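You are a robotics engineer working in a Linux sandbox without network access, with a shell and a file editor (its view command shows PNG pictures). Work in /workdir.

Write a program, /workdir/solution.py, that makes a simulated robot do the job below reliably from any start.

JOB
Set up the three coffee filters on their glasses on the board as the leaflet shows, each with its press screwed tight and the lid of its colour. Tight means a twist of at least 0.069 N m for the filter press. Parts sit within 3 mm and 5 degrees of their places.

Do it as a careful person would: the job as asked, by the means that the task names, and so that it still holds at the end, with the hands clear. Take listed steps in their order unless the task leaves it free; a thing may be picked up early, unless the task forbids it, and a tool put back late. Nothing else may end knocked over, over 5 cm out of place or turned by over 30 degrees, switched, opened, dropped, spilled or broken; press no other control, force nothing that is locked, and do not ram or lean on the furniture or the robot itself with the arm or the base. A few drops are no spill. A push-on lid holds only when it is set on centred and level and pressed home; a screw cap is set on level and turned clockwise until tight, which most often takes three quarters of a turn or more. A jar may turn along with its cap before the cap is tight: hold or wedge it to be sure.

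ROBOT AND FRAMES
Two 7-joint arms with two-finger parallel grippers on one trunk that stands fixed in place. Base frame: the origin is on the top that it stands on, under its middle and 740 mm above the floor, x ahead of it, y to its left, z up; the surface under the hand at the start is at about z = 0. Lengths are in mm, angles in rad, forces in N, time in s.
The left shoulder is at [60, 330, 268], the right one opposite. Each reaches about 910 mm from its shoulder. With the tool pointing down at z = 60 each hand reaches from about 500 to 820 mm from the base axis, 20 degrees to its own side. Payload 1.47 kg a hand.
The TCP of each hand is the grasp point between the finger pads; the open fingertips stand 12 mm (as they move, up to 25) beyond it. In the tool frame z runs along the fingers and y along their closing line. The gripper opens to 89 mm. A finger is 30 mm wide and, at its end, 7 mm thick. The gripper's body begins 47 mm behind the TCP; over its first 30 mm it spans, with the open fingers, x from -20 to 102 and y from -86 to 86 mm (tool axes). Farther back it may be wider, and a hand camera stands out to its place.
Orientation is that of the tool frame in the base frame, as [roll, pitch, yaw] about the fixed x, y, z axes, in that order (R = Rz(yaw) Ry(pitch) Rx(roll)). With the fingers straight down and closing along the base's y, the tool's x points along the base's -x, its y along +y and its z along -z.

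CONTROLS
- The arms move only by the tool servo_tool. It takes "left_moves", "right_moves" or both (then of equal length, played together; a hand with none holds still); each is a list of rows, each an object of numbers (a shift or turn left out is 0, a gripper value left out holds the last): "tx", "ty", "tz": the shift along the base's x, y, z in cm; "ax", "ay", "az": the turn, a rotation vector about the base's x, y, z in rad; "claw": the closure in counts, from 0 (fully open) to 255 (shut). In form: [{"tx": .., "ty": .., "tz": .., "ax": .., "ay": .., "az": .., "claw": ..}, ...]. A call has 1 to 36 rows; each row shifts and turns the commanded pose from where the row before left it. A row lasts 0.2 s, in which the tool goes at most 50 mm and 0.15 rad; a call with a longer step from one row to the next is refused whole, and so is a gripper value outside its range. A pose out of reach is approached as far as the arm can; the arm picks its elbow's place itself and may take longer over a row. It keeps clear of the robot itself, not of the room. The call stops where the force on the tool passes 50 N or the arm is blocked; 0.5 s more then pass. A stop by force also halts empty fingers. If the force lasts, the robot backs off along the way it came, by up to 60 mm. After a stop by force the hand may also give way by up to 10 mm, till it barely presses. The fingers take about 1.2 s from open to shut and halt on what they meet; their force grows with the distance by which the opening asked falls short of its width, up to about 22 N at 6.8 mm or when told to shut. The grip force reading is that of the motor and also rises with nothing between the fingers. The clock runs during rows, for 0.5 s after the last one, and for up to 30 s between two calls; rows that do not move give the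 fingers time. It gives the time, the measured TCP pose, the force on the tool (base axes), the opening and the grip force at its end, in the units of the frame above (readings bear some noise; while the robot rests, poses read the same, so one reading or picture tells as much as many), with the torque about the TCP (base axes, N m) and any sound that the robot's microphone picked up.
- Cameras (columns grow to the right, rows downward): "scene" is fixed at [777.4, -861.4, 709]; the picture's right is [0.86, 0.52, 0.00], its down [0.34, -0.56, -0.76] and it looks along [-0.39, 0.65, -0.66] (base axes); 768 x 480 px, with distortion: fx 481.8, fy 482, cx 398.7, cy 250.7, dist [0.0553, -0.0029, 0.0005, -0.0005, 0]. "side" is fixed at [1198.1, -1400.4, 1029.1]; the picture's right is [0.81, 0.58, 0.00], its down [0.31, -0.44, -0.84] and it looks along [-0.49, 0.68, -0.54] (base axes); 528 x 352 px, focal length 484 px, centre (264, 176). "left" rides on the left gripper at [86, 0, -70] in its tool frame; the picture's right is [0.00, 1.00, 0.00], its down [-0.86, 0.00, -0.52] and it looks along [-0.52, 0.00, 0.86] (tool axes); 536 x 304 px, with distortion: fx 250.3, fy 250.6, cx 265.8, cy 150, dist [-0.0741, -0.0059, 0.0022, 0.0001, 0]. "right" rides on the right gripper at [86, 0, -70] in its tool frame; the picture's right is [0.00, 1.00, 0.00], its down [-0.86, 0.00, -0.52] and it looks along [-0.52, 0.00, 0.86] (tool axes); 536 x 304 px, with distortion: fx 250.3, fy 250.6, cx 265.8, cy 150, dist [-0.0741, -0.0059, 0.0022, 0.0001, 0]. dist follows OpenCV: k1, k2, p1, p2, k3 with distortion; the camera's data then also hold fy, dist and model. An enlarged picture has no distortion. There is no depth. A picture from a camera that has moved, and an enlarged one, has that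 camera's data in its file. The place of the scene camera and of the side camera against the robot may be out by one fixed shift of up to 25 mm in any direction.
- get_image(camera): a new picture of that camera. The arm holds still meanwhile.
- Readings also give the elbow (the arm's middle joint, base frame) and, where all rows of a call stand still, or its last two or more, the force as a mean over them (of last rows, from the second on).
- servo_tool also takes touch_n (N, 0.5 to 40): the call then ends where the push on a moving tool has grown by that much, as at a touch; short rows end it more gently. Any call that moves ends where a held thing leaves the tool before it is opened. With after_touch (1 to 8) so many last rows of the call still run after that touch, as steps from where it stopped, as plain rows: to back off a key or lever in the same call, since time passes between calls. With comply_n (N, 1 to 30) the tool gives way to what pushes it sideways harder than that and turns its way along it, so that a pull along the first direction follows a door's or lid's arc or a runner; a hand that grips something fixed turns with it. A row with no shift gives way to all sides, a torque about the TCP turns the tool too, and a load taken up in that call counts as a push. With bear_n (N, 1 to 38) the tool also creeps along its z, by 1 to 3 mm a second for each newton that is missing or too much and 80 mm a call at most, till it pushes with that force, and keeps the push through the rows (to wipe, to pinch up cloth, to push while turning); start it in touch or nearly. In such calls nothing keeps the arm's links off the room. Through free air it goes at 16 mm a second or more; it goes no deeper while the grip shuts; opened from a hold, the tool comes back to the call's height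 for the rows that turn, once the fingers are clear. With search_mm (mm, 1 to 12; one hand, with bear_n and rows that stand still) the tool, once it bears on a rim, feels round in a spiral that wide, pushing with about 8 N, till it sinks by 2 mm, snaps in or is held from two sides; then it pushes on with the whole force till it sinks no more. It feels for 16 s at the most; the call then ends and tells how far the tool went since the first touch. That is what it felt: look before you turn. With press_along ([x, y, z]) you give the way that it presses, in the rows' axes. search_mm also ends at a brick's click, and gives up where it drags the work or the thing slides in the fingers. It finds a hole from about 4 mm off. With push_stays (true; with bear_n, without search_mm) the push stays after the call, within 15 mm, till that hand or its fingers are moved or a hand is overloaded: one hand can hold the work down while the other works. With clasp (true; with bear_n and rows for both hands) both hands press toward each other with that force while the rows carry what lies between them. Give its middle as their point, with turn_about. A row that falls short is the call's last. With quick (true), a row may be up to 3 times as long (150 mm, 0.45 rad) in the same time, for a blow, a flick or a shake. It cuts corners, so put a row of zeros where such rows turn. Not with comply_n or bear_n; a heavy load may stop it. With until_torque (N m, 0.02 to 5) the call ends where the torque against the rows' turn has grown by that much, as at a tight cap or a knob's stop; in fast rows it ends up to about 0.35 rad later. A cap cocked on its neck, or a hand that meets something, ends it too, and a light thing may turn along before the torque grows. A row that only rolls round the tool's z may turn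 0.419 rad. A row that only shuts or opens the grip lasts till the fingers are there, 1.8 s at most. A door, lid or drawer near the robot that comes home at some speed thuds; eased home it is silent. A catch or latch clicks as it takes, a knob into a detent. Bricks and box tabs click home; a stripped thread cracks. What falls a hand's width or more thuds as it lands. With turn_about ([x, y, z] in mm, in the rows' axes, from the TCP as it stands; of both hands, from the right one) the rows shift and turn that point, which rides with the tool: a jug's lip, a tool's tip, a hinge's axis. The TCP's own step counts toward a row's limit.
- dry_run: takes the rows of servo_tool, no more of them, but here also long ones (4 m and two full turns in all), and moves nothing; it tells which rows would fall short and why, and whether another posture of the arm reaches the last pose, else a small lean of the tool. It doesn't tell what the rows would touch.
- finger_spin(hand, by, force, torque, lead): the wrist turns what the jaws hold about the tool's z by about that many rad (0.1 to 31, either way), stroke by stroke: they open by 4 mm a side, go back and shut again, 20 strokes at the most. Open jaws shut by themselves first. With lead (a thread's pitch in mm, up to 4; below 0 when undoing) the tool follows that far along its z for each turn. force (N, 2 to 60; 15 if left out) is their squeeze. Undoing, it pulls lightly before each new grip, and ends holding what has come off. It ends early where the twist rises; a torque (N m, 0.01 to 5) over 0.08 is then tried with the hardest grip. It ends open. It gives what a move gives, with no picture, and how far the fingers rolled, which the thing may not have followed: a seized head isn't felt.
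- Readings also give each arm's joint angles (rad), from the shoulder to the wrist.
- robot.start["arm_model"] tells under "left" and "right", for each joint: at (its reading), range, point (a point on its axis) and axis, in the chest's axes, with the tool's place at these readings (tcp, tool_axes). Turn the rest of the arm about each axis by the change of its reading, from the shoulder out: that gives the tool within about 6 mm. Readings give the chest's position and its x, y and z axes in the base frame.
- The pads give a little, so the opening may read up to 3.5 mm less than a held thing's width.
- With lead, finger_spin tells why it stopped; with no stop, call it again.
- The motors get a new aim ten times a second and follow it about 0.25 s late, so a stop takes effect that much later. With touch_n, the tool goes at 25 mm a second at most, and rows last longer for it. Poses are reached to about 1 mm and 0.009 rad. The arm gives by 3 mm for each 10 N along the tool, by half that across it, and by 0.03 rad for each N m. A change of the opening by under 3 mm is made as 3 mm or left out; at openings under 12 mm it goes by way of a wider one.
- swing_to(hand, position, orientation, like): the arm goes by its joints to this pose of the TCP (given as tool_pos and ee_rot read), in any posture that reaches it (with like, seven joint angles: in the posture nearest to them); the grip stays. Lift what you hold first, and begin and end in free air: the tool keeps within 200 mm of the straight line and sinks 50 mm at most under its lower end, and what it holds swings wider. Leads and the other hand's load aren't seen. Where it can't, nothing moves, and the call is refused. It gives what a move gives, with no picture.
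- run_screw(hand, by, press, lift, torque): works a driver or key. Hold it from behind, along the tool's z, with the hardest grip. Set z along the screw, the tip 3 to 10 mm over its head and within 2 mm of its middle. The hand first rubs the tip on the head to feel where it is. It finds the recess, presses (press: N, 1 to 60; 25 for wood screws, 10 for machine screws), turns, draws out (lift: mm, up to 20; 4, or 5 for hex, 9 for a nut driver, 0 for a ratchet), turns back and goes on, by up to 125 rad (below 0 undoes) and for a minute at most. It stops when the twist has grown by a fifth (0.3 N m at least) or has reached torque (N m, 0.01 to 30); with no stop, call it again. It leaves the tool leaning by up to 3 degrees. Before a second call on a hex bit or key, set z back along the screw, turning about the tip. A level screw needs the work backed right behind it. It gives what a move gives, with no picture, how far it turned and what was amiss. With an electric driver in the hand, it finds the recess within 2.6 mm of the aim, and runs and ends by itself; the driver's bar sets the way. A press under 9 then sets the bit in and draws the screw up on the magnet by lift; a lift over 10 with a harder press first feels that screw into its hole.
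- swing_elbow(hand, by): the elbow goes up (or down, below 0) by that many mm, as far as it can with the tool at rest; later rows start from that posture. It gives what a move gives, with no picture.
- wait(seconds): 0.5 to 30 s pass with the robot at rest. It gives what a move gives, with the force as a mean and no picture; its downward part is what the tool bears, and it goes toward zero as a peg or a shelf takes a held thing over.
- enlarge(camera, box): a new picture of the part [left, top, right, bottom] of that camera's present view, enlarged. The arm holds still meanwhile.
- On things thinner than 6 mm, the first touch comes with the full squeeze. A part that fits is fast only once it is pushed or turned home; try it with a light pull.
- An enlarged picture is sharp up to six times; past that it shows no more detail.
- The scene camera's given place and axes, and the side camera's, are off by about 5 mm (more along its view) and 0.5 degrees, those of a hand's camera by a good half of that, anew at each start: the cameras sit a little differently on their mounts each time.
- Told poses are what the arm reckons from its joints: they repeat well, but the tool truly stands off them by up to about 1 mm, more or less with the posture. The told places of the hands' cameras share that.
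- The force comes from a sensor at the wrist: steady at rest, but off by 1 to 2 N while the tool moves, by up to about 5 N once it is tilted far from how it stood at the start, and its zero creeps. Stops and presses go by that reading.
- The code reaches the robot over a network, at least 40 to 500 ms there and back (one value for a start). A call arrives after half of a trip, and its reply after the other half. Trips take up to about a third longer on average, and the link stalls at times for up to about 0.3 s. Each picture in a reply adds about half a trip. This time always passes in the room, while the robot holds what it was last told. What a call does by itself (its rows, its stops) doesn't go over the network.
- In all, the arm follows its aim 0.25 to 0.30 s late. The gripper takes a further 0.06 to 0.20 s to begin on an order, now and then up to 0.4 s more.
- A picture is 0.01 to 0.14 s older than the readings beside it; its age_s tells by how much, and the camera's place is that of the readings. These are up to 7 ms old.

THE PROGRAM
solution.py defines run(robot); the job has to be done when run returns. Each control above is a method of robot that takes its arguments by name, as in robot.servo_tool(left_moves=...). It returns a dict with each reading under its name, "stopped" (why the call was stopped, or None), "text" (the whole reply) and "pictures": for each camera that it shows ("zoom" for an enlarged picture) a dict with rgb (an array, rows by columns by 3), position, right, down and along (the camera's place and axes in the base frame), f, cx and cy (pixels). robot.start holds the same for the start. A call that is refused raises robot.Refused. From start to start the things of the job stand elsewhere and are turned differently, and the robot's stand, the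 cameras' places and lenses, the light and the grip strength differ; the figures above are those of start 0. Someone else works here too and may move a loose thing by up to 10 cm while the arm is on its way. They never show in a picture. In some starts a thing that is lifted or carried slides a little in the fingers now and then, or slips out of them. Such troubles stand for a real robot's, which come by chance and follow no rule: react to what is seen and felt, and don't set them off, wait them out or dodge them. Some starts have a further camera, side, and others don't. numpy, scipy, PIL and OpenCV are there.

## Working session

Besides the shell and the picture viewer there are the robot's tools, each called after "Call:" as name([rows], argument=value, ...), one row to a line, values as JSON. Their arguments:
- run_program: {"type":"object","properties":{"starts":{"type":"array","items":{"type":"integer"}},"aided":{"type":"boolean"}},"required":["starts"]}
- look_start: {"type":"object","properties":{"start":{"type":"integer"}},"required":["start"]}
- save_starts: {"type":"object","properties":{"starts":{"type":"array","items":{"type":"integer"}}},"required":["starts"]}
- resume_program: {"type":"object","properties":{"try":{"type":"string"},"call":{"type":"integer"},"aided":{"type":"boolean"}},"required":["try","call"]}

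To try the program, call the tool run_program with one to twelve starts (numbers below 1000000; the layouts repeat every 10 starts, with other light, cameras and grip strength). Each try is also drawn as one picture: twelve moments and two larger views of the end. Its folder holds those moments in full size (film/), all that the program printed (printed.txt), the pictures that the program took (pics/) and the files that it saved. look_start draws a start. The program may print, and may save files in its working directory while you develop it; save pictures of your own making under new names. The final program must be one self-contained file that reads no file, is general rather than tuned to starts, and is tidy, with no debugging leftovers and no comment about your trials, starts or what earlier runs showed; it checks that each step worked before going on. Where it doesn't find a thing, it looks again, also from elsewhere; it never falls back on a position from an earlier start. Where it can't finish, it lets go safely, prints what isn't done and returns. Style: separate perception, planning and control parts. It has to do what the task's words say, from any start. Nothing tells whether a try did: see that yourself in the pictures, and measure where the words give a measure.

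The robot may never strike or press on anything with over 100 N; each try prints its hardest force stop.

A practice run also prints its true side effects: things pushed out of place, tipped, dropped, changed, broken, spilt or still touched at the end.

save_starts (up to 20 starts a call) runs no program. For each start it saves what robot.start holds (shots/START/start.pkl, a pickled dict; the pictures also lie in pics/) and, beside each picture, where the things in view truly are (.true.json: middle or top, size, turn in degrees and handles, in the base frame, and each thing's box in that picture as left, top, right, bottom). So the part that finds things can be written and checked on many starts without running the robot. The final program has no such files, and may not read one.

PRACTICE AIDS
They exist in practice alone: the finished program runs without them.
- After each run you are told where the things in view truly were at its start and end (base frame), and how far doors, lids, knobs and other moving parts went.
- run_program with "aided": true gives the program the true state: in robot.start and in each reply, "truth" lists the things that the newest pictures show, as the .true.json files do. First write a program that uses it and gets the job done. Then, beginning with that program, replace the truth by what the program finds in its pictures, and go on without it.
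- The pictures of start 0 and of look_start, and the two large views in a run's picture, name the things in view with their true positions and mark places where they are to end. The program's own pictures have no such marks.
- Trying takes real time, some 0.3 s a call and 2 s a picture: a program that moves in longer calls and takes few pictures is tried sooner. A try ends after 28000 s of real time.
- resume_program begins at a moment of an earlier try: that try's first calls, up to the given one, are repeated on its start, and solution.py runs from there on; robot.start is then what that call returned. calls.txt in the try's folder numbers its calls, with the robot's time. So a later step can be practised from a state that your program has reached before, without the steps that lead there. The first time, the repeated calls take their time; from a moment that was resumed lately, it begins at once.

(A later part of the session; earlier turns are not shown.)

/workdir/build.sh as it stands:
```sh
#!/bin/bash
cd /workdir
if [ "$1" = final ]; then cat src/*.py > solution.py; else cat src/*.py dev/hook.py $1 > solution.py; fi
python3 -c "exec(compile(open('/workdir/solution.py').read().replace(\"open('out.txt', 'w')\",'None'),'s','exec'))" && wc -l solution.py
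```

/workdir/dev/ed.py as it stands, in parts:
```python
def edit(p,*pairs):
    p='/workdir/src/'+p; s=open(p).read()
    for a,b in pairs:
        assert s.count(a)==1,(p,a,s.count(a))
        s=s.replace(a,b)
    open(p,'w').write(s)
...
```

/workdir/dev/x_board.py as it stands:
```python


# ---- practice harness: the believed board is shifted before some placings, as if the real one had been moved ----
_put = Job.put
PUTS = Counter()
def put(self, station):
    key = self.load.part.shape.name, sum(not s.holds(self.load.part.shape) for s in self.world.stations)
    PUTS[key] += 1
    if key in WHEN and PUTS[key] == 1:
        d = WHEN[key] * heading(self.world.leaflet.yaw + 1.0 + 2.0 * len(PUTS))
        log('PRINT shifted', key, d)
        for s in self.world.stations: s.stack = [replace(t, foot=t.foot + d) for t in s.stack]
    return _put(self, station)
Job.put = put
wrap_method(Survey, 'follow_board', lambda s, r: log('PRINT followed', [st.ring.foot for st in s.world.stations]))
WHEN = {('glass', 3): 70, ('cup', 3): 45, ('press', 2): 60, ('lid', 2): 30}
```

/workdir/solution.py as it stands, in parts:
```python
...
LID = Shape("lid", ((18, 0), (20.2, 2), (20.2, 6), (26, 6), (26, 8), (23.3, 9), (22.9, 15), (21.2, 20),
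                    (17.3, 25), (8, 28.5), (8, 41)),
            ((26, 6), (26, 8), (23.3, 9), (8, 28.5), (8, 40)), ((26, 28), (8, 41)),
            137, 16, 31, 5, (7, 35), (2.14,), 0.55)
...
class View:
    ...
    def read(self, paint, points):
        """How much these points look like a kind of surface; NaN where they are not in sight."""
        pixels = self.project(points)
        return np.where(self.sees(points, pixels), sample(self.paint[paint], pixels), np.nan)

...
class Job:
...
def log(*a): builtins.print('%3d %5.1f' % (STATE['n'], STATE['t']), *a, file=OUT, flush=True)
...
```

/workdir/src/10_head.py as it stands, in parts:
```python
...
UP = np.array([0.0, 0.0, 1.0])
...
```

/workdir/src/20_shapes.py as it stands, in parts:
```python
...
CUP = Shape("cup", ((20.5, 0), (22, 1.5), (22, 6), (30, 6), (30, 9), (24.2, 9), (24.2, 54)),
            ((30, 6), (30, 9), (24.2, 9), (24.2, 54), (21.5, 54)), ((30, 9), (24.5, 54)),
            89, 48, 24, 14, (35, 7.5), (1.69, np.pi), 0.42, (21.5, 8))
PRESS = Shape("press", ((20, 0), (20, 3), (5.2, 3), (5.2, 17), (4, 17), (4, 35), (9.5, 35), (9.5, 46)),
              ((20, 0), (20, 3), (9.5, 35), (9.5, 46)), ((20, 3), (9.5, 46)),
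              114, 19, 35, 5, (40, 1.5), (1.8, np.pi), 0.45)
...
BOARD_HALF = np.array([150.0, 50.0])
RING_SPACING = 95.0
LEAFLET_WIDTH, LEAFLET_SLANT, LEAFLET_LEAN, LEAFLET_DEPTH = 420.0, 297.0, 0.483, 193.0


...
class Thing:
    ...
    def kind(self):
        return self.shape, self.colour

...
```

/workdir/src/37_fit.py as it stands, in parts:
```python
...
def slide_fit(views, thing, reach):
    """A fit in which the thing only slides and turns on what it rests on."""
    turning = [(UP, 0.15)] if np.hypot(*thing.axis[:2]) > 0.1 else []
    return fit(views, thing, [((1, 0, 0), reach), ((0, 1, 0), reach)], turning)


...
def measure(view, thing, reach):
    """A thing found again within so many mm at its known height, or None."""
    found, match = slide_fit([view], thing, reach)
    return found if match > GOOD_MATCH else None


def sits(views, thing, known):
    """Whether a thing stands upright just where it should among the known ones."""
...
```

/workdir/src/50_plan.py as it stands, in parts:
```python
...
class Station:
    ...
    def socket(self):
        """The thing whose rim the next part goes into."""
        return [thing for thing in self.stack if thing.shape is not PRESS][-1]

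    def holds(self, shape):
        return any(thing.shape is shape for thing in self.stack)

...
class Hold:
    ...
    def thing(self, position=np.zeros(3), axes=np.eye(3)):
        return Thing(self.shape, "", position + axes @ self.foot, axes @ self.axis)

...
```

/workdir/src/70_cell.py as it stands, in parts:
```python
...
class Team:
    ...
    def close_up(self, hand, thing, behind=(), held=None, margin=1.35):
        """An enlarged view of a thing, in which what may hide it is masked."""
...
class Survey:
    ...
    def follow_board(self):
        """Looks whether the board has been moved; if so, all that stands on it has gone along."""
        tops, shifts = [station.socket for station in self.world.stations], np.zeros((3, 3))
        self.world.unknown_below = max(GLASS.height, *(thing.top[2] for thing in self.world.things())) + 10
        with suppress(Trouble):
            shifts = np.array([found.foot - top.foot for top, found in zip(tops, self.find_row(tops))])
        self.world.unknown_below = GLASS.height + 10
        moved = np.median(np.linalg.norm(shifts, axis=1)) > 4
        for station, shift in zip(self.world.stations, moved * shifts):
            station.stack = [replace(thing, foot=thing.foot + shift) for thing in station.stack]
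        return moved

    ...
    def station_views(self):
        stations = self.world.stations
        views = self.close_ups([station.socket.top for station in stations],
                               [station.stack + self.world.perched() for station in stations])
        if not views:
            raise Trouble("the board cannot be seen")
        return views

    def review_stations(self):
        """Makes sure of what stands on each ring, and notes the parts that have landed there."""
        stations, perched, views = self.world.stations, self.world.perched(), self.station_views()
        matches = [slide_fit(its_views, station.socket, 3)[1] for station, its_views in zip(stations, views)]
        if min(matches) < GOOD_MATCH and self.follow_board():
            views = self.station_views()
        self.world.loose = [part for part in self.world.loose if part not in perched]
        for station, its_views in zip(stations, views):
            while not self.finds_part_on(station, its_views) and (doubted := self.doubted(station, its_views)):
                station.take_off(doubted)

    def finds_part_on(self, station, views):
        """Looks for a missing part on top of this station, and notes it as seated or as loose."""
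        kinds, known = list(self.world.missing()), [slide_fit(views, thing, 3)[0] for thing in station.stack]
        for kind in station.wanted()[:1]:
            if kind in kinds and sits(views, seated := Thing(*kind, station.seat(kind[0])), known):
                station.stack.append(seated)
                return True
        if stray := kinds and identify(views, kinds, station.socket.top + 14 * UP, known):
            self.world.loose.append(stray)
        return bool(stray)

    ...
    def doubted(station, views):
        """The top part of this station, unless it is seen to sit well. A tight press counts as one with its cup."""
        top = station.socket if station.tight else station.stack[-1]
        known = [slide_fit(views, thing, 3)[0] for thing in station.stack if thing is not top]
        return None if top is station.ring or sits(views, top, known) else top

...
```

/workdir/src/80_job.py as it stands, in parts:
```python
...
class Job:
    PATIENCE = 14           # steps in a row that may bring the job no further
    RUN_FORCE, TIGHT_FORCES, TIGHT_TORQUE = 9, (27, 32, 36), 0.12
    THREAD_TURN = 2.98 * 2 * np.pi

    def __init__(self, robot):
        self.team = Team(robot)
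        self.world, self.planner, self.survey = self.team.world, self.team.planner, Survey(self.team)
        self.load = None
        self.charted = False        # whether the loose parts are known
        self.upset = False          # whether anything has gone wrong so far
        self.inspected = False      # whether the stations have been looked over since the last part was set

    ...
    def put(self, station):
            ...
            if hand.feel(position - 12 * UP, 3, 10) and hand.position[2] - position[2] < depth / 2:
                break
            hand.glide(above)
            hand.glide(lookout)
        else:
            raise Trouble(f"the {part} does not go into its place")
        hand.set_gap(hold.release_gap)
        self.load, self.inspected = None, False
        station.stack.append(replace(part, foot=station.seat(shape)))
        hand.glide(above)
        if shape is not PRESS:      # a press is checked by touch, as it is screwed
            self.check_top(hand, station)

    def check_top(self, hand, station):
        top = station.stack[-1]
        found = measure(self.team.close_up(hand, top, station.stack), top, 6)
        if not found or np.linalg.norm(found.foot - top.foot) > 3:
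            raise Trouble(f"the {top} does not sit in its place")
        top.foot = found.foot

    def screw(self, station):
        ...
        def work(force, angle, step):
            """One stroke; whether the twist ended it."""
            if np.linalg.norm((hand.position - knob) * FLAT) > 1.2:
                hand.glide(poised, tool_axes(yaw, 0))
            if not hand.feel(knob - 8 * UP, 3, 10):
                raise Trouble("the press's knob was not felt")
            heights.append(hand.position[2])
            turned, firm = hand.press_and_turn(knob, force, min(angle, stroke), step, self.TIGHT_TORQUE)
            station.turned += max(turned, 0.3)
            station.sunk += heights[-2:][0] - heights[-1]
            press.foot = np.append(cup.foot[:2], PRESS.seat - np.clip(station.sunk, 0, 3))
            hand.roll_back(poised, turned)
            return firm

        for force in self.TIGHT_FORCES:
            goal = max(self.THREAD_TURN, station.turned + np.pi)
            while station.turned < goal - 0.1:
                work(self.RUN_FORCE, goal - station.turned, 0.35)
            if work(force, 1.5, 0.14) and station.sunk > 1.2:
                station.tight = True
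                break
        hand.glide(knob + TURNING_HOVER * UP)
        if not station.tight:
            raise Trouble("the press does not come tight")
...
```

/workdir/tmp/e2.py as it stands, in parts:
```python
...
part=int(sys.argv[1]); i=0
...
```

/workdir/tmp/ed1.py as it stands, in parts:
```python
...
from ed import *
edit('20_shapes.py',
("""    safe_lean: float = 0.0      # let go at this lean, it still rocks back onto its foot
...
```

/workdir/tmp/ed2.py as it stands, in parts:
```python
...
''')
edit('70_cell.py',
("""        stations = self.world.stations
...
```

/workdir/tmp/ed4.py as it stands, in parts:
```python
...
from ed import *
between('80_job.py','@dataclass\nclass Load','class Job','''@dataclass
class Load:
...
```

```bash
cd /workdir && cat src/50_plan.py
```

```text
# ======================================================================================
# Planning: what is known, and the postures for looking, moving parts and turning
# ======================================================================================

@dataclass(eq=False)
class Station:
    """One ring of the board, followed in stack by the parts that stand in it."""
    stack: list
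    colour: str = ""
    tight: bool = False
    turned: float = 0.0         # how far the press has been turned
    sunk: float = 0.0           # and how far it has gone down

    @property
    def ring(self):
        return self.stack[0]

    @property
    def socket(self):
        """The thing whose rim the next part goes into."""
        return [thing for thing in self.stack if thing.shape is not PRESS][-1]

    def holds(self, shape):
        return any(thing.shape is shape for thing in self.stack)

    def wanted(self):
        """The kinds of the parts that it still lacks, the next one first."""
        return [(shape, self.colour if (shape, self.colour) in KINDS else "pale")
                for shape in STEPS if not self.holds(shape)]

    def seat(self, shape):
        """Where the foot of the next part belongs."""
        return np.append(self.socket.foot[:2], shape.seat)

    def take_off(self, thing):
        """Notes that this part, with all that was on it, no longer sits here."""
        del self.stack[self.stack.index(thing):]
        if not self.holds(PRESS):
            self.tight, self.turned, self.sunk = False, 0.0, 0.0


@dataclass
class World:
    table: np.ndarray           # corners of the table as far as it has been seen
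    open_air: np.ndarray        # points that the robot filled at the start
    leaflet: Leaflet = None
    stations: list = field(default_factory=list)
    loose: list = field(default_factory=list)
    unknown_below: float = 280  # up to this height there may be things that have not been found yet

    def wall(self):
        """A wall may stand along any edge of the table, till the leaflet shows which is the far one."""
        yaws = np.arange(72) * np.pi / 36
        if self.leaflet:
            yaws = self.leaflet.yaw + np.pi / 2 + np.linspace(-0.5, 0.5, 21)
        outward = heading(yaws)
        limits = (np.vstack([self.table, self.open_air]) @ outward.T).max(0) + 15
        return lambda p: (limits - p @ outward.T).min(-1)

    def tall_bodies(self):
        return MAST + self.leaflet_stand()

    def leaflet_stand(self):
        if not self.leaflet:
            return []
        leaflet, height = self.leaflet, LEAFLET_SLANT * np.cos(LEAFLET_LEAN)
        stand = box(leaflet.foot + leaflet.back * LEAFLET_DEPTH / 2, leaflet.yaw,
                    np.array([LEAFLET_WIDTH / 2 + 4, LEAFLET_DEPTH / 2 + 8, height + 6]))
        return [intersection(stand, half_space(leaflet.foot + 6 * leaflet.normal, leaflet.normal))]

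    def rings(self):
        return [station.ring for station in self.stations]

    def board(self):
        if not self.stations:
            return []
        first, last = self.stations[0].ring.foot, self.stations[-1].ring.foot
        return [box((first + last) / 2 * FLAT, np.arctan2(*(last - first)[1::-1]), np.append(BOARD_HALF, RING.seat))]

    def level(self, points):
        """The height of the top, table or board, under these points."""
        return RING.seat * (distance_to(self.board(), points * FLAT) < 0)

    def bodies(self, without=(), floor=True):
        things = [body for thing in self.things() if thing not in without for body in solid(thing)]
        fixed = MAST + [self.wall()] + [half_space(UP * self.unknown_below, UP)] * floor
        return self.leaflet_stand() + self.board() + things + [widened(body, 6) for body in fixed]

    def things(self):
        return self.loose + [thing for station in self.stations for thing in station.stack]

    def perched(self):
        """The loose parts that have landed on a station."""
        return [part for part in self.loose if part.level > RING.seat + 12]

    def missing(self):
        """How many parts of each kind are neither in place nor known to be anywhere else."""
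        wanted = Counter(kind for station in self.stations for kind in station.wanted())
        return wanted - Counter(part.kind for part in self.loose)

    def table_points(self, margin):
        ground = ground_grid(30).reshape(-1, 3)
        return ground[within(self.table, ground, margin)]


@dataclass
class Hold:
    """How a part sits between the pads: the hand's tilt when the part is upright, and its foot (tool frame)."""
    shape: Shape
    width: float
    tilt: float
    foot: np.ndarray

    @classmethod
    def from_above(cls, shape, tilt):
        """The part's axis crosses the pads near their lowest corner, which stays at its lowest grip."""
        up = np.array([np.sin(tilt), 0, -np.cos(tilt)])
        tip = fingertip_reach(shape.width)
        aside = -np.tanh(tilt / 0.3) * (7 if shape.grip_depth < 10 else 0)
        crossing = np.array([aside, 0, tip - shape.grip_depth])
        corner = np.array([-15 * np.sign(tilt), 0, tip])
        return cls(shape, shape.width, tilt, crossing - up * ((crossing - corner) @ up + shape.lowest_grip))

    @classmethod
    def at_waist(cls, shape, tilt, waist, aside):
        """The part's axis crosses the pads at a waist; None if they would meet a wider place first."""
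        up, across = np.array([[np.sin(tilt), 0, -np.cos(tilt)], [np.cos(tilt), 0, np.sin(tilt)]])
        width = 2 * shape.radius_at(waist)
        tip = fingertip_reach(width)
        foot = np.array([aside, 0, tip - min(shape.grip_depth + 1, 9)]) - waist * up
        pads = lattice(np.arange(-17, 18), (0,), tip + 2 - np.arange(60)) - foot
        widest = 2 * np.sqrt(np.max(shape.radius_at(pads @ up) ** 2 - (pads @ across) ** 2))
        return cls(shape, widest, tilt, foot) if widest < width + 4.5 else None

    @classmethod
    def at_corner(cls, shape, tilt, short):
        """For a wide part at the end of the arm's reach: the pads' far corner stops short of its axis, in radii."""
        up, across = np.array([[np.sin(tilt), 0, -np.cos(tilt)], [np.cos(tilt), 0, np.sin(tilt)]])
        corner = np.array([15, 0, fingertip_reach(shape.width)])
        foot = corner + short * shape.width / 2 * across - (shape.height - 10) * up
        return cls(shape, shape.width * np.sqrt(1 - max(short, 0) ** 2), tilt, foot)

    def seen_as(self, thing, position, axes):
        x, _, z = thing.axis @ axes
        return replace(self, tilt=np.arctan2(x, -z), foot=(thing.foot - position) @ axes)

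    @property
    def axis(self):
        return np.array([np.sin(self.tilt), 0, -np.cos(self.tilt)])

    @property
    def open_gap(self):
        return self.width + 17

    @property
    def release_gap(self):
        return self.width + 14

    @property
    def standoff(self):
        """How far back along its fingers the hand must be for the fingertips to be clear of the part."""
        points = skin(self.thing())
        return fingertip_reach(self.open_gap) - points[np.abs(points[:, 0]) < 20, 2].min() + 8

    def tool_pose(self, foot, yaw, axis=UP):
        """Where the tool is when the part has this foot and axis; yaw goes round that axis."""
        axes = frame_along(axis) @ tool_axes(yaw + np.arctan2(axis[1], axis[0]), self.tilt)
        return foot - axes @ self.foot, axes

    def thing(self, position=np.zeros(3), axes=np.eye(3)):
        return Thing(self.shape, "", position + axes @ self.foot, axes @ self.axis)

    def spheres(self):
        points = skin(self.thing())
        return np.column_stack([points, np.full(len(points), 3.0)])

    def ways_down(self):
        """How the part can be let go over a bare table, to stand or else to lie; the cheapest way first.

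        Each way is its cost, whether the part will stand, the hand's tilt and the height of the part's middle.
        """
        shape, ways = self.shape, []
        for rest, slack in ((0, shape.safe_lean), (shape.leans[0], 0.35), (-shape.leans[0], 0.35)):
            for share in (0, -0.5, 0.5, -1, 1):
                tilt = self.tilt + rest + share * slack
                axes = tool_axes(0, tilt)
                resting = shape.middle_height(axes @ self.axis)
                drop = max(5 - hand_height(self.width, resting * UP - axes @ self.thing().middle, axes), 0)
                if abs(tilt) < 1.1 and drop < 10:
                    cost = 30 * (rest != 0) + 8 * abs(share) + 0.7 * drop + 6 * abs(tilt)
                    ways.append((cost, rest == 0, tilt, resting + drop))
        return sorted(ways)


def solid(thing):
    """Bodies that cover a thing."""
    if thing.axis[2] > 0.98:
        return [upright_cylinder(thing.foot, radius, thing.foot[2] + top) for radius, top in thing.shape.hull]
    return [capsule(thing.at(12), thing.at(thing.shape.height - 12), thing.shape.radius + 3)]


def skin(thing):
    """Points all over a thing's outer side."""
    heights = np.linspace(1, thing.shape.height - 1, 4)
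    radii = np.array([max(r for r, top in thing.shape.hull if top >= z) for z in heights])
    around = heading(np.arange(10) * np.pi / 5) @ frame_along(thing.axis).T
    return (thing.at(heights)[:, None] + radii[:, None, None] * around).reshape(-1, 3)


@dataclass
class Pick:
    side: str
    part: Thing
    hold: Hold
    yaw: float
    posture: np.ndarray     # from where the hand looks, and then goes in along its fingers
    lift: np.ndarray
    lifted: np.ndarray      # the posture after that lift
    merit: float


@dataclass
class Place:
    yaw: float
    posture: np.ndarray     # from where the hand sees both the part and its seat
    hover: float            # the height of the part's foot over the other stacks
    merit: float


@dataclass
class Lay:
    spot: np.ndarray
    position: np.ndarray    # the tool's pose when it lets go
    axes: np.ndarray
    posture: np.ndarray     # from where the hand goes straight down to that pose
    merit: float


class Planner:
    SWIVELS = (0.0, 0.6, -0.6, 1.2, -1.2)
    TILTS = np.radians([0, 15, 30, -15, 42, 52, -30, 62])
    AMPLE = 22.0            # clearance beyond which more is no gain
    LEAST = -3.0            # the covering spheres stand off the real hand by more than this
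    BETWEEN_ARMS = 55.0     # the robot refuses to bring its arms closer

    def __init__(self, world, arms):
        self.world, self.arms = world, arms
        self.failures = Counter()       # by hand and tilt, since the job last got further
        self.setbacks = 0               # of any kind, since then

    def other_arm(self, side, posture, margin=0.0):
        arm = self.arms[other(side)]
        centres, radii = arm.bulk(posture[None])
        links = [balls(centres[0], radii), capsule(arm.shoulder - 20 * UP, arm.shoulder, BASE_RADIUS)]
        base = upright_cylinder(arm.shoulder, BASE_RADIUS + margin / 4, BASE_TOP)
        return [widened(body, margin) for body in links] + [base]

    def space(self, side, other_posture, gap=FULL_GAP, hold=None, without=(), floor=True):
        bodies = self.world.bodies(without, floor) + self.other_arm(side, other_posture, self.BETWEEN_ARMS)
        return Space(self.arms[side], bodies, gap, hold.spheres() if hold else None)

    def postures(self, side, position, axes, swivels=SWIVELS):
        """Postures for some of these poses, and the index of the pose for each."""
        arm = self.arms[side]
        index = np.repeat(np.arange(len(axes)), len(swivels))
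        if not len(index):
            return np.zeros((0, 7)), index
        position = np.broadcast_to(position, (len(axes), 3))
        q, found = arm.solve(position[index], axes[index], np.tile(swivels, len(axes)))
        q, index = q[found], index[found]
        agile = arm.agility(q) > 0.035 if len(q) else []
        return q[agile], index[agile]

    def merit(self, clearance, q, start):
        """Room counts most; then a short way, a plain elbow and a wrist far from its stops."""
        merit = (np.minimum(clearance, self.AMPLE) - 0.7 * travel(start, q) - 1.5 * np.abs(q[:, 2])
                 - 6 * np.maximum(np.abs(q[:, 6]) - 2.4, 0) - 2 * np.maximum(np.abs(q[:, 4]) - 1.2, 0))
        return np.where(clearance >= self.LEAST, merit, -np.inf)

    def rest(self, side, posture):
        """A posture that leaves the table to the other arm. After repeated setbacks the choice is varied."""
        arm, partner = self.arms[side], self.arms[other(side)]
        q = arm.raised(np.radians(np.arange(-132, 133, 12)), np.clip(posture[6], -2, 2))
        centres, radii = arm.bulk(q)
        crowding = 0
        for thing in self.world.things():
            above = thing.foot * FLAT + 480 * UP
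            work = [capsule(partner.shoulder + 280 * UP, above, 0), capsule(above, thing.foot, 0)]
            leeway = (distance_to(work, centres) - radii).min(1)
            crowding += np.maximum(260 - leeway, 0) ** 2 / 1000 + 0.5 * np.maximum(160 - leeway, 0)
        room = Space(arm, self.world.bodies()).clearance(q)
        merit = 100 * np.minimum(room, 14) + 6 * np.minimum(room, 35) - crowding - 3 * travel(posture, q)
        chance = 80 * max(self.setbacks - 1, 0) * np.random.default_rng(self.setbacks).random(len(q))
        return q[np.argmax(merit + chance)]

    def viewpoints(self, side, other_posture, targets, distance, tilts):
        """Free postures that aim the camera at one of the targets, with the camera's places and axes."""
        index, yaw, tilt = lattice(np.arange(len(targets)), np.arange(12) * np.pi / 6, tilts).T
        axes, targets = tool_axes(yaw, tilt), targets[index.astype(int)]
        cameras = targets - distance * axes @ CAMERA_AXES[2]
        q, which = self.postures(side, cameras - axes @ CAMERA_IN_TOOL, axes, (0.0, 0.7, -0.7))
        if len(q):
            good = self.space(side, other_posture).clearance(q) > 25
            good &= self.in_sight(side, other_posture, cameras[which], targets[which])
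            q, which = q[good], which[good]
        return q, cameras[which], CAMERA_AXES @ axes[which].transpose(0, 2, 1)

    def in_sight(self, side, other_posture, cameras, points):
        blocks = (self.world.tall_bodies() + self.other_arm(side, other_posture)
                  + [upright_cylinder(self.arms[side].shoulder, BASE_RADIUS, BASE_TOP)])
        shares = np.linspace(0.1, 0.92, 11)[:, None]
        rays = cameras[..., None, :] + shares * (points - cameras)[..., None, :]
        return distance_to(blocks, rays).min(-1) > 8

    def pick(self, side, start, other_posture, part, hold):
        """The best way for this hand to take a part in this hold, or None."""
        yaws = np.radians(np.arange(0, 360, 12))
        position, axes = hold.tool_pose(part.foot, yaws, part.axis)
        space = self.space(side, other_posture, hold.open_gap, without=[part], floor=False)
        height = np.minimum(*(hand_height(gap, position, axes) for gap in (hold.width, hold.open_gap)))
        slant = np.arccos(np.clip(-axes[:, 2, 2], -1, 1))
        free = np.nonzero((height > 3) & (slant < 1.15) & (space.hand_clearance(position, axes) >= self.LEAST))[0]
        q, which = self.postures(side, position[free], axes[free])
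        if not len(q):
            return None
        which = free[which]
        fingers = axes[which, :, 2]
        backed, room = space.slide(q, -(hold.standoff + 35) * fingers)
        lifts = np.stack([np.broadcast_to(LIFT * UP, fingers.shape), -LIFT * fingers])
        path = skin(part) + UNSEAT * UP + np.linspace(0, 1, 7)[:, None, None, None, None] * lifts[:, :, None]
        loaded = distance_to(space.bodies, path).min((0, 3))
        lifted, lift_room = map(np.stack, zip(*(space.slide(q, UNSEAT * UP + lift, 25) for lift in lifts)))
        lift_room = np.where(loaded >= min(loaded[:, 0].max() - 1, 5), lift_room, -99) + [[0.5], [0]]
        room = np.minimum.reduce([room, lift_room.max(0), 3 * (height[which] - 2)])
        merit = self.merit(room, backed, start) - 6 * slant[which] - 12 * np.abs(axes[which, 2, 1])
        best = np.argmax(merit)
        if merit[best] == -np.inf:
            return None
        way = lift_room[:, best].argmax(), best
        return Pick(side, part, hold, yaws[which[best]], backed[best], lifts[way], lifted[way], merit[best])

    def place(self, side, start, other_posture, hold, station, without=()):
        """The best way to set the held part on this station, or None."""
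        yaws, seat = np.radians(np.arange(0, 360, 12)), station.seat(hold.shape)
        q, which = self.postures(side, *hold.tool_pose(seat, yaws))
        space = self.space(side, other_posture, hold.release_gap, without=[*station.stack, *without])
        if len(q):
            free = space.clearance(q) >= self.LEAST
            q, which = q[free], which[free]
        if not len(q):
            return None
        hover = max(max(thing.top[2] for thing in self.world.things() if thing not in without) + 28, seat[2] + 60)
        q, room = space.slide(q, (hover - seat[2]) * UP, 20)
        camera = (CAMERA_IN_TOOL - hold.foot) @ tool_axes(0, hold.tilt).T + hover * UP
        sight = tool_axes(0, hold.tilt) @ [-np.sin(0.25), 0, np.cos(0.25)]
        aside = np.clip(camera[0] + sight[0] / sight[2] * (station.stack[-1].top[2] - camera[2]), 0, 110)
        q, more_room = space.slide(q, -aside * heading(yaws[which]), 25)
        loaded = self.space(side, other_posture, hold.width, hold, without).clearance(q)
        merit = self.merit(np.minimum.reduce([room, more_room, loaded]), q, start) - 6 * abs(hold.tilt)
        best = np.argmax(merit)
        return Place(yaws[which[best]], q[best], hover, merit[best]) if merit[best] > -np.inf else None

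    def free_spots(self, side, without):
        """A few roomy spots of the table, not far from the board and handy for both arms."""
        ground = self.world.table_points(80)
        room = distance_to(self.world.bodies(without, floor=False), ground + 15 * UP)
        away = np.linalg.norm(ground - self.world.stations[1].ring.foot, axis=1)
        merit = np.minimum(room, 130) - 0.05 * away - 0.3 * np.maximum(200 - ground[:, 0], 0)
        for arm, weight in ((self.arms[side], 0.5), (self.arms[other(side)], 0.15)):
            merit -= weight * np.maximum(np.abs(np.linalg.norm((ground - arm.shoulder) * FLAT, axis=1) - 500) - 80, 0)
        spots = []
        for i in np.argsort(-merit):
            if room[i] > 55 and len(spots) < 3 and all(np.linalg.norm(ground[i] - spot) > 110 for spot in spots):
                spots.append(ground[i])
        return np.reshape(spots, (-1, 3))

    def lay(self, side, start, other_posture, hold, without=()):
        """The best way to set the held part down on a free spot, or None.

        If it has to lie, it is left with its top toward the shoulder, as it can then be stood up.
        """
        spots, best = self.free_spots(side, without), None
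        index, yaws = lattice(np.arange(len(spots)), np.arange(18) * np.pi / 9).T
        spots = spots[index.astype(int)]
        space = self.space(side, other_posture, hold.release_gap, without=without, floor=False)
        loaded = self.space(side, other_posture, hold.width, hold, without, floor=False)
        for cost, stands, tilt, height in hold.ways_down():
            if best and best.merit > self.AMPLE - cost - 5:
                break
            axes = tool_axes(yaws, tilt)
            position = spots + height * UP - axes @ hold.thing().middle
            q, which = self.postures(side, position, axes, (0.0, 0.7, -0.7))
            if not len(q):
                continue
            above, room = loaded.slide(q, LAY_HOVER * UP, 30)
            _, room_back = space.slide(q, -hold.standoff * axes[which, :, 2] + 10 * UP, 20)
            inward = np.sum(axes @ hold.axis * unit((self.arms[side].shoulder - spots) * FLAT), 1)[which]
            merit = self.merit(np.minimum(room, room_back), above, start) - cost - (not stands) * 10 * (1 - inward)
            i = np.argmax(merit)
            if merit[i] > (best.merit if best else -np.inf):
                best = Lay(spots[which[i]], position[which[i]], axes[which[i]], above[i], merit[i])
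        return best

    def transfer(self, moves, starts, rests, busy):
        """Of these (part, station) pairs, the one to do next and its pick; or None.

        starts and rests give each arm's present and resting posture; busy is the arm that worked last.
        """
        best, best_merit = None, -np.inf
        for part, station in moves:
            for tilt in self.TILTS:
                for side in (busy, other(busy)):
                    penalty = 2 * (side != busy) + 15 * self.failures[side, tilt]
                    if self.AMPLE - 6 * abs(tilt) - penalty - 3 <= best_merit:
                        continue
                    pick = self.pick(side, starts[side], rests[other(side)], part, Hold.from_above(part.shape, tilt))
                    place = pick and self.place(side, pick.lifted, rests[other(side)], pick.hold, station, [part])
                    merit = min(pick.merit, place.merit) - penalty if place else -np.inf
                    if merit > best_merit:
                        merit -= 0.5 * self.detours(starts[side], rests[other(side)], pick, place.posture)
                    if merit > best_merit:
                        best, best_merit = (pick, station), merit
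            if best_merit > 8:
                break
        return best

    def holds_for(self, part):
        """The holds in which a part may be taken and set down again, with their risk and the cost of setting down."""
        shape = part.shape
        holds = [Hold.from_above(shape, tilt) for tilt in self.TILTS if part.lean < 0.8]
        if not part.standing:
            tilts = [tilt for tilt in np.radians(np.arange(-175, 180, 10)) if abs(abs(tilt) - part.lean) < 1.15]
            holds += [Hold.at_waist(shape, *choice) for choice in lattice(tilts, shape.waists, (-8, 0, 8))]
        risks = [(0, hold) for hold in holds if hold]
        if part.standing and shape in (GLASS, CUP):
            risks += [(40 + 60 * short, Hold.at_corner(shape, tilt, short))
                      for tilt, short in lattice((0.9, 1.0, 1.1), (-0.3, 0, 0.15))]
        costed = [(risk, ways[0][0], hold) for risk, hold in risks if (ways := hold.ways_down())]
        return sorted(costed, key=lambda entry: entry[0] + entry[1])

    def relocation(self, part, starts, rests):
        """The best pick after which a part can be set down on a free spot, or None."""
        best, best_merit = None, -np.inf
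        for risk, cost, hold in self.holds_for(part):
            for side in HANDS:
                penalty, hope = risk + 15 * self.failures[side, hold.tilt], self.AMPLE - cost - 5
                if self.AMPLE - 5 - penalty + hope <= best_merit:
                    continue
                pick = self.pick(side, starts[side], rests[other(side)], part, hold)
                if not pick or pick.merit - penalty + hope <= best_merit:
                    continue
                lay = self.lay(side, pick.lifted, rests[other(side)], hold, [part])
                merit = pick.merit + lay.merit - penalty if lay else -np.inf
                if merit > best_merit:
                    merit -= 0.5 * self.detours(starts[side], rests[other(side)], pick, lay.posture)
                if merit > best_merit:
                    best, best_merit = pick, merit
        return best

    def detours(self, start, other_posture, pick, goal):
        """How many corners the ways to the part and on to a goal have."""
        empty = self.space(pick.side, other_posture, pick.hold.open_gap)
        loaded = self.space(pick.side, other_posture, pick.hold.width, pick.hold, [pick.part])
        there = empty.route(start, pick.posture)
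        on = there and loaded.route(pick.lifted, goal)
        return len(there + on) - 2 if on else np.inf

    def turning(self, side, start, other_posture, station):
        """A posture over the press's knob, the tool's yaw there, and how far it can turn clockwise."""
        step = 0.2
        yaws = np.arange(-np.pi, np.pi, step)
        working = station.stack[-1].top + fingertip_reach(0) * UP
        q, which = self.postures(side, working, tool_axes(yaws, 0))
        if not len(q):
            return None
        arm, space = self.arms[side], self.space(side, other_posture, 0, without=station.stack)
        above, room = space.slide(q, TURNING_HOVER * UP, 20)
        able, stroke = room > 12, np.zeros(len(q))
        for i in range(1, 24):
            q, there = arm.follow(q, working, tool_axes(yaws[which] - i * step, 0), 2)
            able &= there & (np.abs(q[:, 6]) < 2.75) & arm.within_limits(q) & (space.clearance(q) > 12)
            stroke += step * able
        merit = self.merit(room, above, start) + 8 * stroke
        best = np.argmax(np.where(stroke > 0.7, merit, -np.inf))
        return (above[best], yaws[which[best]], stroke[best]) if stroke[best] > 0.7 else None


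UNSEAT, LIFT, LAY_HOVER, TURNING_HOVER, CLEAR_HEIGHT = 12.0, 70.0, 90.0, 40.0, 140.0


def other(side):
    return HANDS[side == HANDS[0]]


def travel(start, q):
    return np.abs((q - start) * JOINT_WEIGHTS).max(-1)
```

```bash
cd /workdir && cat > tmp/e1.py <<'EOF'
import sys; sys.path.insert(0,'dev')
from ed import *
edit('50_plan.py',
('''    def holds(self, shape):
        return any(thing.shape is shape for thing in self.stack)
''','''    def holds(self, shape):
        """A tight press always counts, as it goes wherever its cup goes."""
        return any(thing.shape is shape for thing in self.stack) or (shape is PRESS and self.tight)
'''),
('''    def take_off(self, thing):
        """Notes that this part, with all that was on it, no longer sits here."""
        del self.stack[self.stack.index(thing):]
        if not self.holds(PRESS):
            self.tight, self.turned, self.sunk = False, 0.0, 0.0
''','''    def set_on(self, kind):
        """Notes that a part of this kind now sits here."""
        self.stack.append(Thing(*kind, self.seat(kind[0])))
        if kind[0] is CUP and self.tight:
            self.stack.append(Thing(PRESS, "pale", self.seat(PRESS) - THREAD_TRAVEL * UP))

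    def take_off(self, thing):
        """Notes that this part, with all that was on it, no longer sits here."""
        del self.stack[self.stack.index(thing):]
        if not self.holds(PRESS):
            self.turned, self.sunk = 0.0, 0.0

    def shift(self, by):
        self.stack = [replace(thing, foot=thing.foot + by) for thing in self.stack]
'''),
('''    def seat(self, shape):
        """Where the foot of the next part belongs."""
''','''    @property
    def top(self):
        """The part set on last. A tight press counts as one with its cup."""
        return self.socket if self.tight else self.stack[-1]

    def seat(self, shape):
        """Where the foot of the next part belongs."""
'''))
edit('20_shapes.py', ('RING_SPACING = 95.0\n', 'RING_SPACING = 95.0\nTHREAD_TURN, THREAD_TRAVEL = 2.98 * 2 * np.pi, 3.0\n'))
edit('80_job.py',
('''    THREAD_TURN = 2.98 * 2 * np.pi
''',''),
('self.THREAD_TURN','THREAD_TURN'),
('np.clip(station.sunk, 0, 3)','np.clip(station.sunk, 0, THREAD_TRAVEL)'),
('''        station.stack.append(replace(part, foot=station.seat(shape)))
''','''        station.set_on(part.kind)
'''),
('''        top = station.stack[-1]
        found = measure(self.team.close_up(hand, top, station.stack), top, 6)''','''        top = station.top
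        found = measure(self.team.close_up(hand, top, station.stack), top, 6)'''))
edit('70_cell.py',
('''        for station, shift in zip(self.world.stations, moved * shifts):
            station.stack = [replace(thing, foot=thing.foot + shift) for thing in station.stack]
''','''        for station, shift in zip(self.world.stations, moved * shifts):
            station.shift(shift)
'''),
('''            views = self.station_views()
        self.world.loose =''','''            views = self.station_views()
            for station, its_views in zip(stations, views):
                station.shift(slide_fit(its_views, station.socket, 14)[0].foot - station.socket.foot)
        self.world.loose ='''),
('''sits(views, seated := Thing(*kind, station.seat(kind[0])), known):
                station.stack.append(seated)''','''sits(views, Thing(*kind, station.seat(kind[0])), known):
                station.set_on(kind)'''),
('''        """The top part of this station, unless it is seen to sit well. A tight press counts as one with its cup."""
        top = station.socket if station.tight else station.stack[-1]
''','''        """The top part of this station, unless it is seen to sit well."""
        top = station.top
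'''))
EOF
python tmp/e1.py && grep -n "KINDS =" -A3 src/*.py && sed -i 's/for s in self.world.stations: s.stack = .*/for s in self.world.stations: s.shift(d)/' dev/x_board.py && cat src/60_hand.py
```

```text
src/34_find.py:128:KINDS = [(GLASS, "pale"), (PRESS, "pale")] + [(shape, colour) for shape in (CUP, LID) for colour in COLOURS]
src/34_find.py-129-
src/34_find.py-130-
src/34_find.py-131-class Chart:
# ======================================================================================
# Control: one arm with its gripper and camera
# ======================================================================================

class Trouble(Exception):
    """A step did not work out as planned."""


class Hand:
    MOST_ROWS = 36
    SAG_DOWN, SAG_OUT, SAG_LEAN = 0.7, 0.17, 0.0008     # mm and rad for each newton of a downward push

    def __init__(self, robot, side, readings):
        self.robot, self.side, self.readings = robot, side, readings
        self.arm = Arm(robot.start["arm_model"][side], np.array(robot.start["chest position"], float))
        self.mount_error = np.zeros(6)
        self.lens = robot.start["pictures"][side]
        self.aim, self.aim_axes = self.position, self.axes      # the commanded pose, which rows start from

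    def reading(self, name):
        return np.array(self.readings[f"{self.side}_{name}"], float)

    @property
    def posture(self):
        return self.reading("joint angles")

    @property
    def position(self):
        return self.reading("tool_pos")

    @property
    def axes(self):
        return Rotation.from_euler("xyz", self.reading("ee_rot")).as_matrix()

    @property
    def gap(self):
        return float(self.reading("finger_gap"))

    def call(self, control, **arguments):
        try:
            reply = getattr(self.robot, control)(**arguments)
        except self.robot.Refused as refusal:
            raise Trouble(f"{control} was refused: {refusal}") from None
        self.readings.update(reply)
        return reply

    def servo(self, rows, **options):
        """Plays rows, each a shift and a turn. Returns why the arm stopped early, or None."""
        moves = [dict(zip(("tx", "ty", "tz", "ax", "ay", "az"), map(float, (*shift / 10, *rotation))))
                 for shift, rotation in rows]
        for first in range(0, len(moves), self.MOST_ROWS):
            chunk = {f"{self.side}_moves": moves[first:first + self.MOST_ROWS]}
            if stopped := self.call("servo_tool", **chunk, **options)["stopped"]:
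                break
        for shift, rotation in rows:
            self.aim, self.aim_axes = self.aim + shift, turn(rotation) @ self.aim_axes
        self.review_aim()
        return stopped

    def review_aim(self):
        """The reading scatters about the commanded pose; it is trusted only where the two clearly part."""
        off = self.position - self.aim
        self.aim = self.aim + np.where(np.abs(off) > 1.8, off, 0)
        if np.linalg.norm(turn_between(self.aim_axes, self.axes)) > 0.02:
            self.aim_axes = self.axes

    def rows_to(self, position, axes, speed):
        shift = position - self.aim
        rotation = np.zeros(3) if axes is None else turn_between(self.aim_axes, axes)
        count = int(max(np.linalg.norm(shift) / (0.2 * speed), np.linalg.norm(rotation) / 0.1)) + 1
        return [(shift / count, rotation / count)] * count

    def glide(self, position, axes=None, speed=100):
        """Goes straight to a pose through free air."""
        stopped = self.servo(self.rows_to(position, axes, speed))
        if stopped or np.linalg.norm(position - self.position) > 6:
            raise Trouble(f"the {self.side} hand did not arrive: {stopped or 'out of reach'}")

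    def back_off(self):
        """Draws back along the fingers and upward, as far as that is easy."""
        self.servo(self.rows_to(self.position + 30 * (UP - self.axes[:, 2]), None, 60), touch_n=8)

    def rise(self, height):
        """Goes straight up to this height, as far as that is easy."""
        if self.position[2] < height:
            self.servo(self.rows_to(self.position * FLAT + height * UP, None, 100))

    def feel(self, position, force, speed):
        """Goes straight toward a point. Returns whether it touched something on the way."""
        stopped = self.servo(self.rows_to(position, None, speed), touch_n=force)
        if stopped and "as much as was asked" not in stopped:
            raise Trouble(f"the {self.side} hand was stopped: {stopped}")
        return bool(stopped)

    def swing(self, route):
        """Goes by straight joint paths through these postures, and comes to rest."""
        for posture in route:
            self.swing_to(posture)
        if route:
            self.call("wait", seconds=0.5)
            self.review_aim()

    def swing_to(self, posture, splits=3):
        """A stretch that the robot refuses as a whole is done in halves."""
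        position, axes = self.arm.pose(posture)
        try:
            stopped = self.call("swing_to", hand=self.side, position=position.tolist(), like=posture.tolist(),
                                orientation=Rotation.from_matrix(axes).as_euler("xyz").tolist())["stopped"]
        except Trouble:
            if travel(self.posture, posture) < 0.2:
                return self.glide(position, axes)
            if not splits:
                raise
            self.swing_to((self.posture + posture) / 2, splits - 1)
            return self.swing_to(posture, splits - 1)
        self.aim, self.aim_axes = (self.position, self.axes) if stopped else (position, axes)
        if stopped:
            raise Trouble(f"the {self.side} arm was stopped: {stopped}")

    def set_gap(self, gap):
        gap = min(gap, FULL_GAP)
        if abs(gap - self.gap) > 2:
            self.call("servo_tool", **{f"{self.side}_moves": [{"claw": round(255 * (1 - gap / FULL_GAP))}]})

    def picture(self):
        return View(self.call("get_image", camera=self.side)["pictures"][self.side], self.mount_error)

    def close_up(self, points):
        """An enlarged picture of these points."""
        right, down, along = CAMERA_AXES @ self.axes.T
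        whole = View({**self.lens, "position": self.position + self.axes @ CAMERA_IN_TOOL,
                      "right": right, "down": down, "along": along}, self.mount_error)
        pixels = np.clip(whole.project(points), 0, whole.size)
        low, high = pixels.min(0), pixels.max(0)
        if min(high - low) < 16:
            return self.picture()
        reply = self.call("enlarge", camera=self.side, box=[int(x) for x in (*low, *high)])
        return View(reply["pictures"]["zoom"], self.mount_error)

    def fingers(self):
        """The hand's body as far as its own camera may see it."""
        spheres = hand_spheres(self.gap)
        spheres = spheres[(spheres[:, 0] < 40) & (spheres[:, 2] > -90)]
        return balls(self.position + spheres[:, :3] @ self.axes.T, spheres[:, 3])

    def press_and_turn(self, point, force, angle, step, torque):
        """From a light touch at this point, presses down, turns clockwise and eases off again.

        Returns how far it turned and whether the twist grew by this torque. The arm sags and leans
        outward under the push, so the push grows in stages and the tool is steered back each time.
        """
        still, steered, righted = np.zeros((3, 3))
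        inward = unit((self.arm.shoulder - point) * FLAT)
        stages = int(np.ceil(force / 9))
        for stage in range(1, stages + 1 + (stages > 1)):
            more = (stage <= stages) * force / stages * inward
            shift = (point - self.position) * FLAT + self.SAG_OUT * more
            rotation = (stages > 1) * np.cross(self.axes[:, 2], self.SAG_LEAN * more - UP)
            self.servo([(shift / 2, rotation / 2)] * 2 + [(still, still)], bear_n=force * min(stage / stages, 1))
            steered, righted = steered + shift, righted + rotation
        before, count = self.axes, int(np.ceil(angle / step))
        stopped = self.servo([(still, -angle / count * turn(righted) @ UP)] * count, bear_n=force, until_torque=torque)
        if stopped and "torque" not in stopped:
            raise Trouble(f"the {self.side} hand was stopped: {stopped}")
        turned = (0.3 - turn_between(before, self.axes)[2]) % (2 * np.pi) - 0.3
        if not stopped:
            self.servo([((self.SAG_DOWN * force * UP - steered) / 3, -righted / 3)] * 3)
        return turned, bool(stopped)

    def roll_back(self, position, angle):
        count = int(abs(angle) / 0.4) + 1
        self.glide(position)
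        self.servo([(np.zeros(3), angle / count * UP)] * count)
```

```bash
cd /workdir && cat >> dev/x_board.py <<'EOF'
WHEN = {('lid', 2): 30, ('press', 2): 40}
_transfer = Job.transfer
def transfer(self, shape, stations):
    if shape is LID and len(stations) == 1 and not PUTS['lifted']:
        PUTS['lifted'] = 1
        s = stations[0]; cup = s.socket; s.take_off(cup); self.world.loose.append(cup)
        log('PRINT pretend the cup is loose'); return
    return _transfer(self, shape, stations)
Job.transfer = transfer
EOF
./build.sh dev/x_board.py && python -c "import ast;ast.parse(open('solution.py').read())" && echo ok
```

```text
2526 solution.py
ok
```

Call:
run_program(starts=[46], aided=true)

```text
start 46: the program ran to its end; ended at 1153 s after 725 calls; force stops 0; side effects: none; picture: runs/048_start46/film.png
truly, at the start (base frame, mm): serving board middle [292.0, 297.0, 14.0], turned -150.0 degrees; small glass middle [492.0, 388.0, 38.0], turned -141.0 degrees; red filter cup middle [112.0, 27.0, 27.0], turned -134.0 degrees; red filter lid middle [355.0, 525.0, 21.0], turned -145.0 degrees; small glass middle [617.0, 372.0, 38.0], turned -156.0 degrees; gold filter cup middle [121.0, -113.0, 27.0], turned -146.0 degrees; gold filter lid middle [436.0, 447.0, 21.0], turned -116.0 degrees; small glass middle [650.0, 497.0, 38.0], turned -163.0 degrees; blue filter cup middle [214.0, 59.0, 27.0], turned -154.0 degrees; blue filter lid middle [582.0, 590.0, 21.0], turned -150.0 degrees; filter press middle [136.0, 160.0, 23.0], turned -151.0 degrees; filter press middle [22.0, 160.0, 23.0], turned -143.0 degrees; filter press middle [79.0, -49.0, 23.0], turned -125.0 degrees; leaflet middle [436.0, 61.0, 133.0], turned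 -135.0 degrees
truly, at the end (base frame, mm): serving board middle [292.0, 297.0, 14.0], turned -150.0 degrees; small glass middle [210.0, 249.0, 58.0], turned 60.0 degrees; red filter cup middle [376.0, 343.0, 116.0], turned 108.0 degrees; red filter lid middle [376.0, 342.0, 158.0], turned -110.0 degrees; small glass middle [293.0, 297.0, 58.0], turned -28.0 degrees; gold filter cup middle [294.0, 296.0, 116.0], turned 74.0 degrees; gold filter lid middle [294.0, 296.0, 158.0], turned -145.0 degrees; small glass middle [376.0, 344.0, 58.0], turned 110.0 degrees; blue filter cup middle [209.0, 249.0, 116.0], turned -77.0 degrees; blue filter lid middle [210.0, 250.0, 158.0], turned 137.0 degrees; filter press middle [376.0, 343.0, 134.0], turned 80.0 degrees
t=157 Setback: things on the table have moved
t=506 Setback: the gold cup is not where it was
t=910 Setback: the gold cup is not where it was
t=1153 The three filters are set up.
```

```bash
cd /workdir && grep -E "PRINT|SITS.*False" runs/048_start46/out.txt | cut -c1-180; ./build.sh
```

```text
104 156.8 PRINT Setback: things on the table have moved
316 501.2 PRINT shifted ('press', 2) [-19.2  35.1   0. ]
321 506.2 PRINT Setback: the gold cup is not where it was
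347 545.5 PRINT followed [array([376.2, 343.3,  20. ]), array([292.6, 297.2,  20. ]), array([208.5, 249.1,  20. ])]
357 555.0 SITS press False [-4.7  1.2  3.4] lean 20.0 m 0.29 ev -12 err [-83.1 -48.3   3. ] tilt 0
357 555.0 SITS press False [ -1.5   3.7 -20.6] lean 9.5 m 0.39 ev -0 err [-165.9  -93.4    3. ] tilt 0
560 905.2 PRINT shifted ('lid', 2) [-6.5 29.3  0. ]
565 910.1 PRINT Setback: the gold cup is not where it was
591 948.4 PRINT followed [array([375.7, 343.3,  20. ]), array([292.9, 298.6,  20. ]), array([204. , 245.7,  20. ])]
601 958.3 SITS gold lid False [ 1.1 -2.9 -5.7] lean 11.2 m 0.38 ev -34 err [-82.2 -46.2  -0.5] tilt 0
635 1022.0 PRINT pretend the cup is loose
725 1152.6 PRINT The three filters are set up.
2501 solution.py
```

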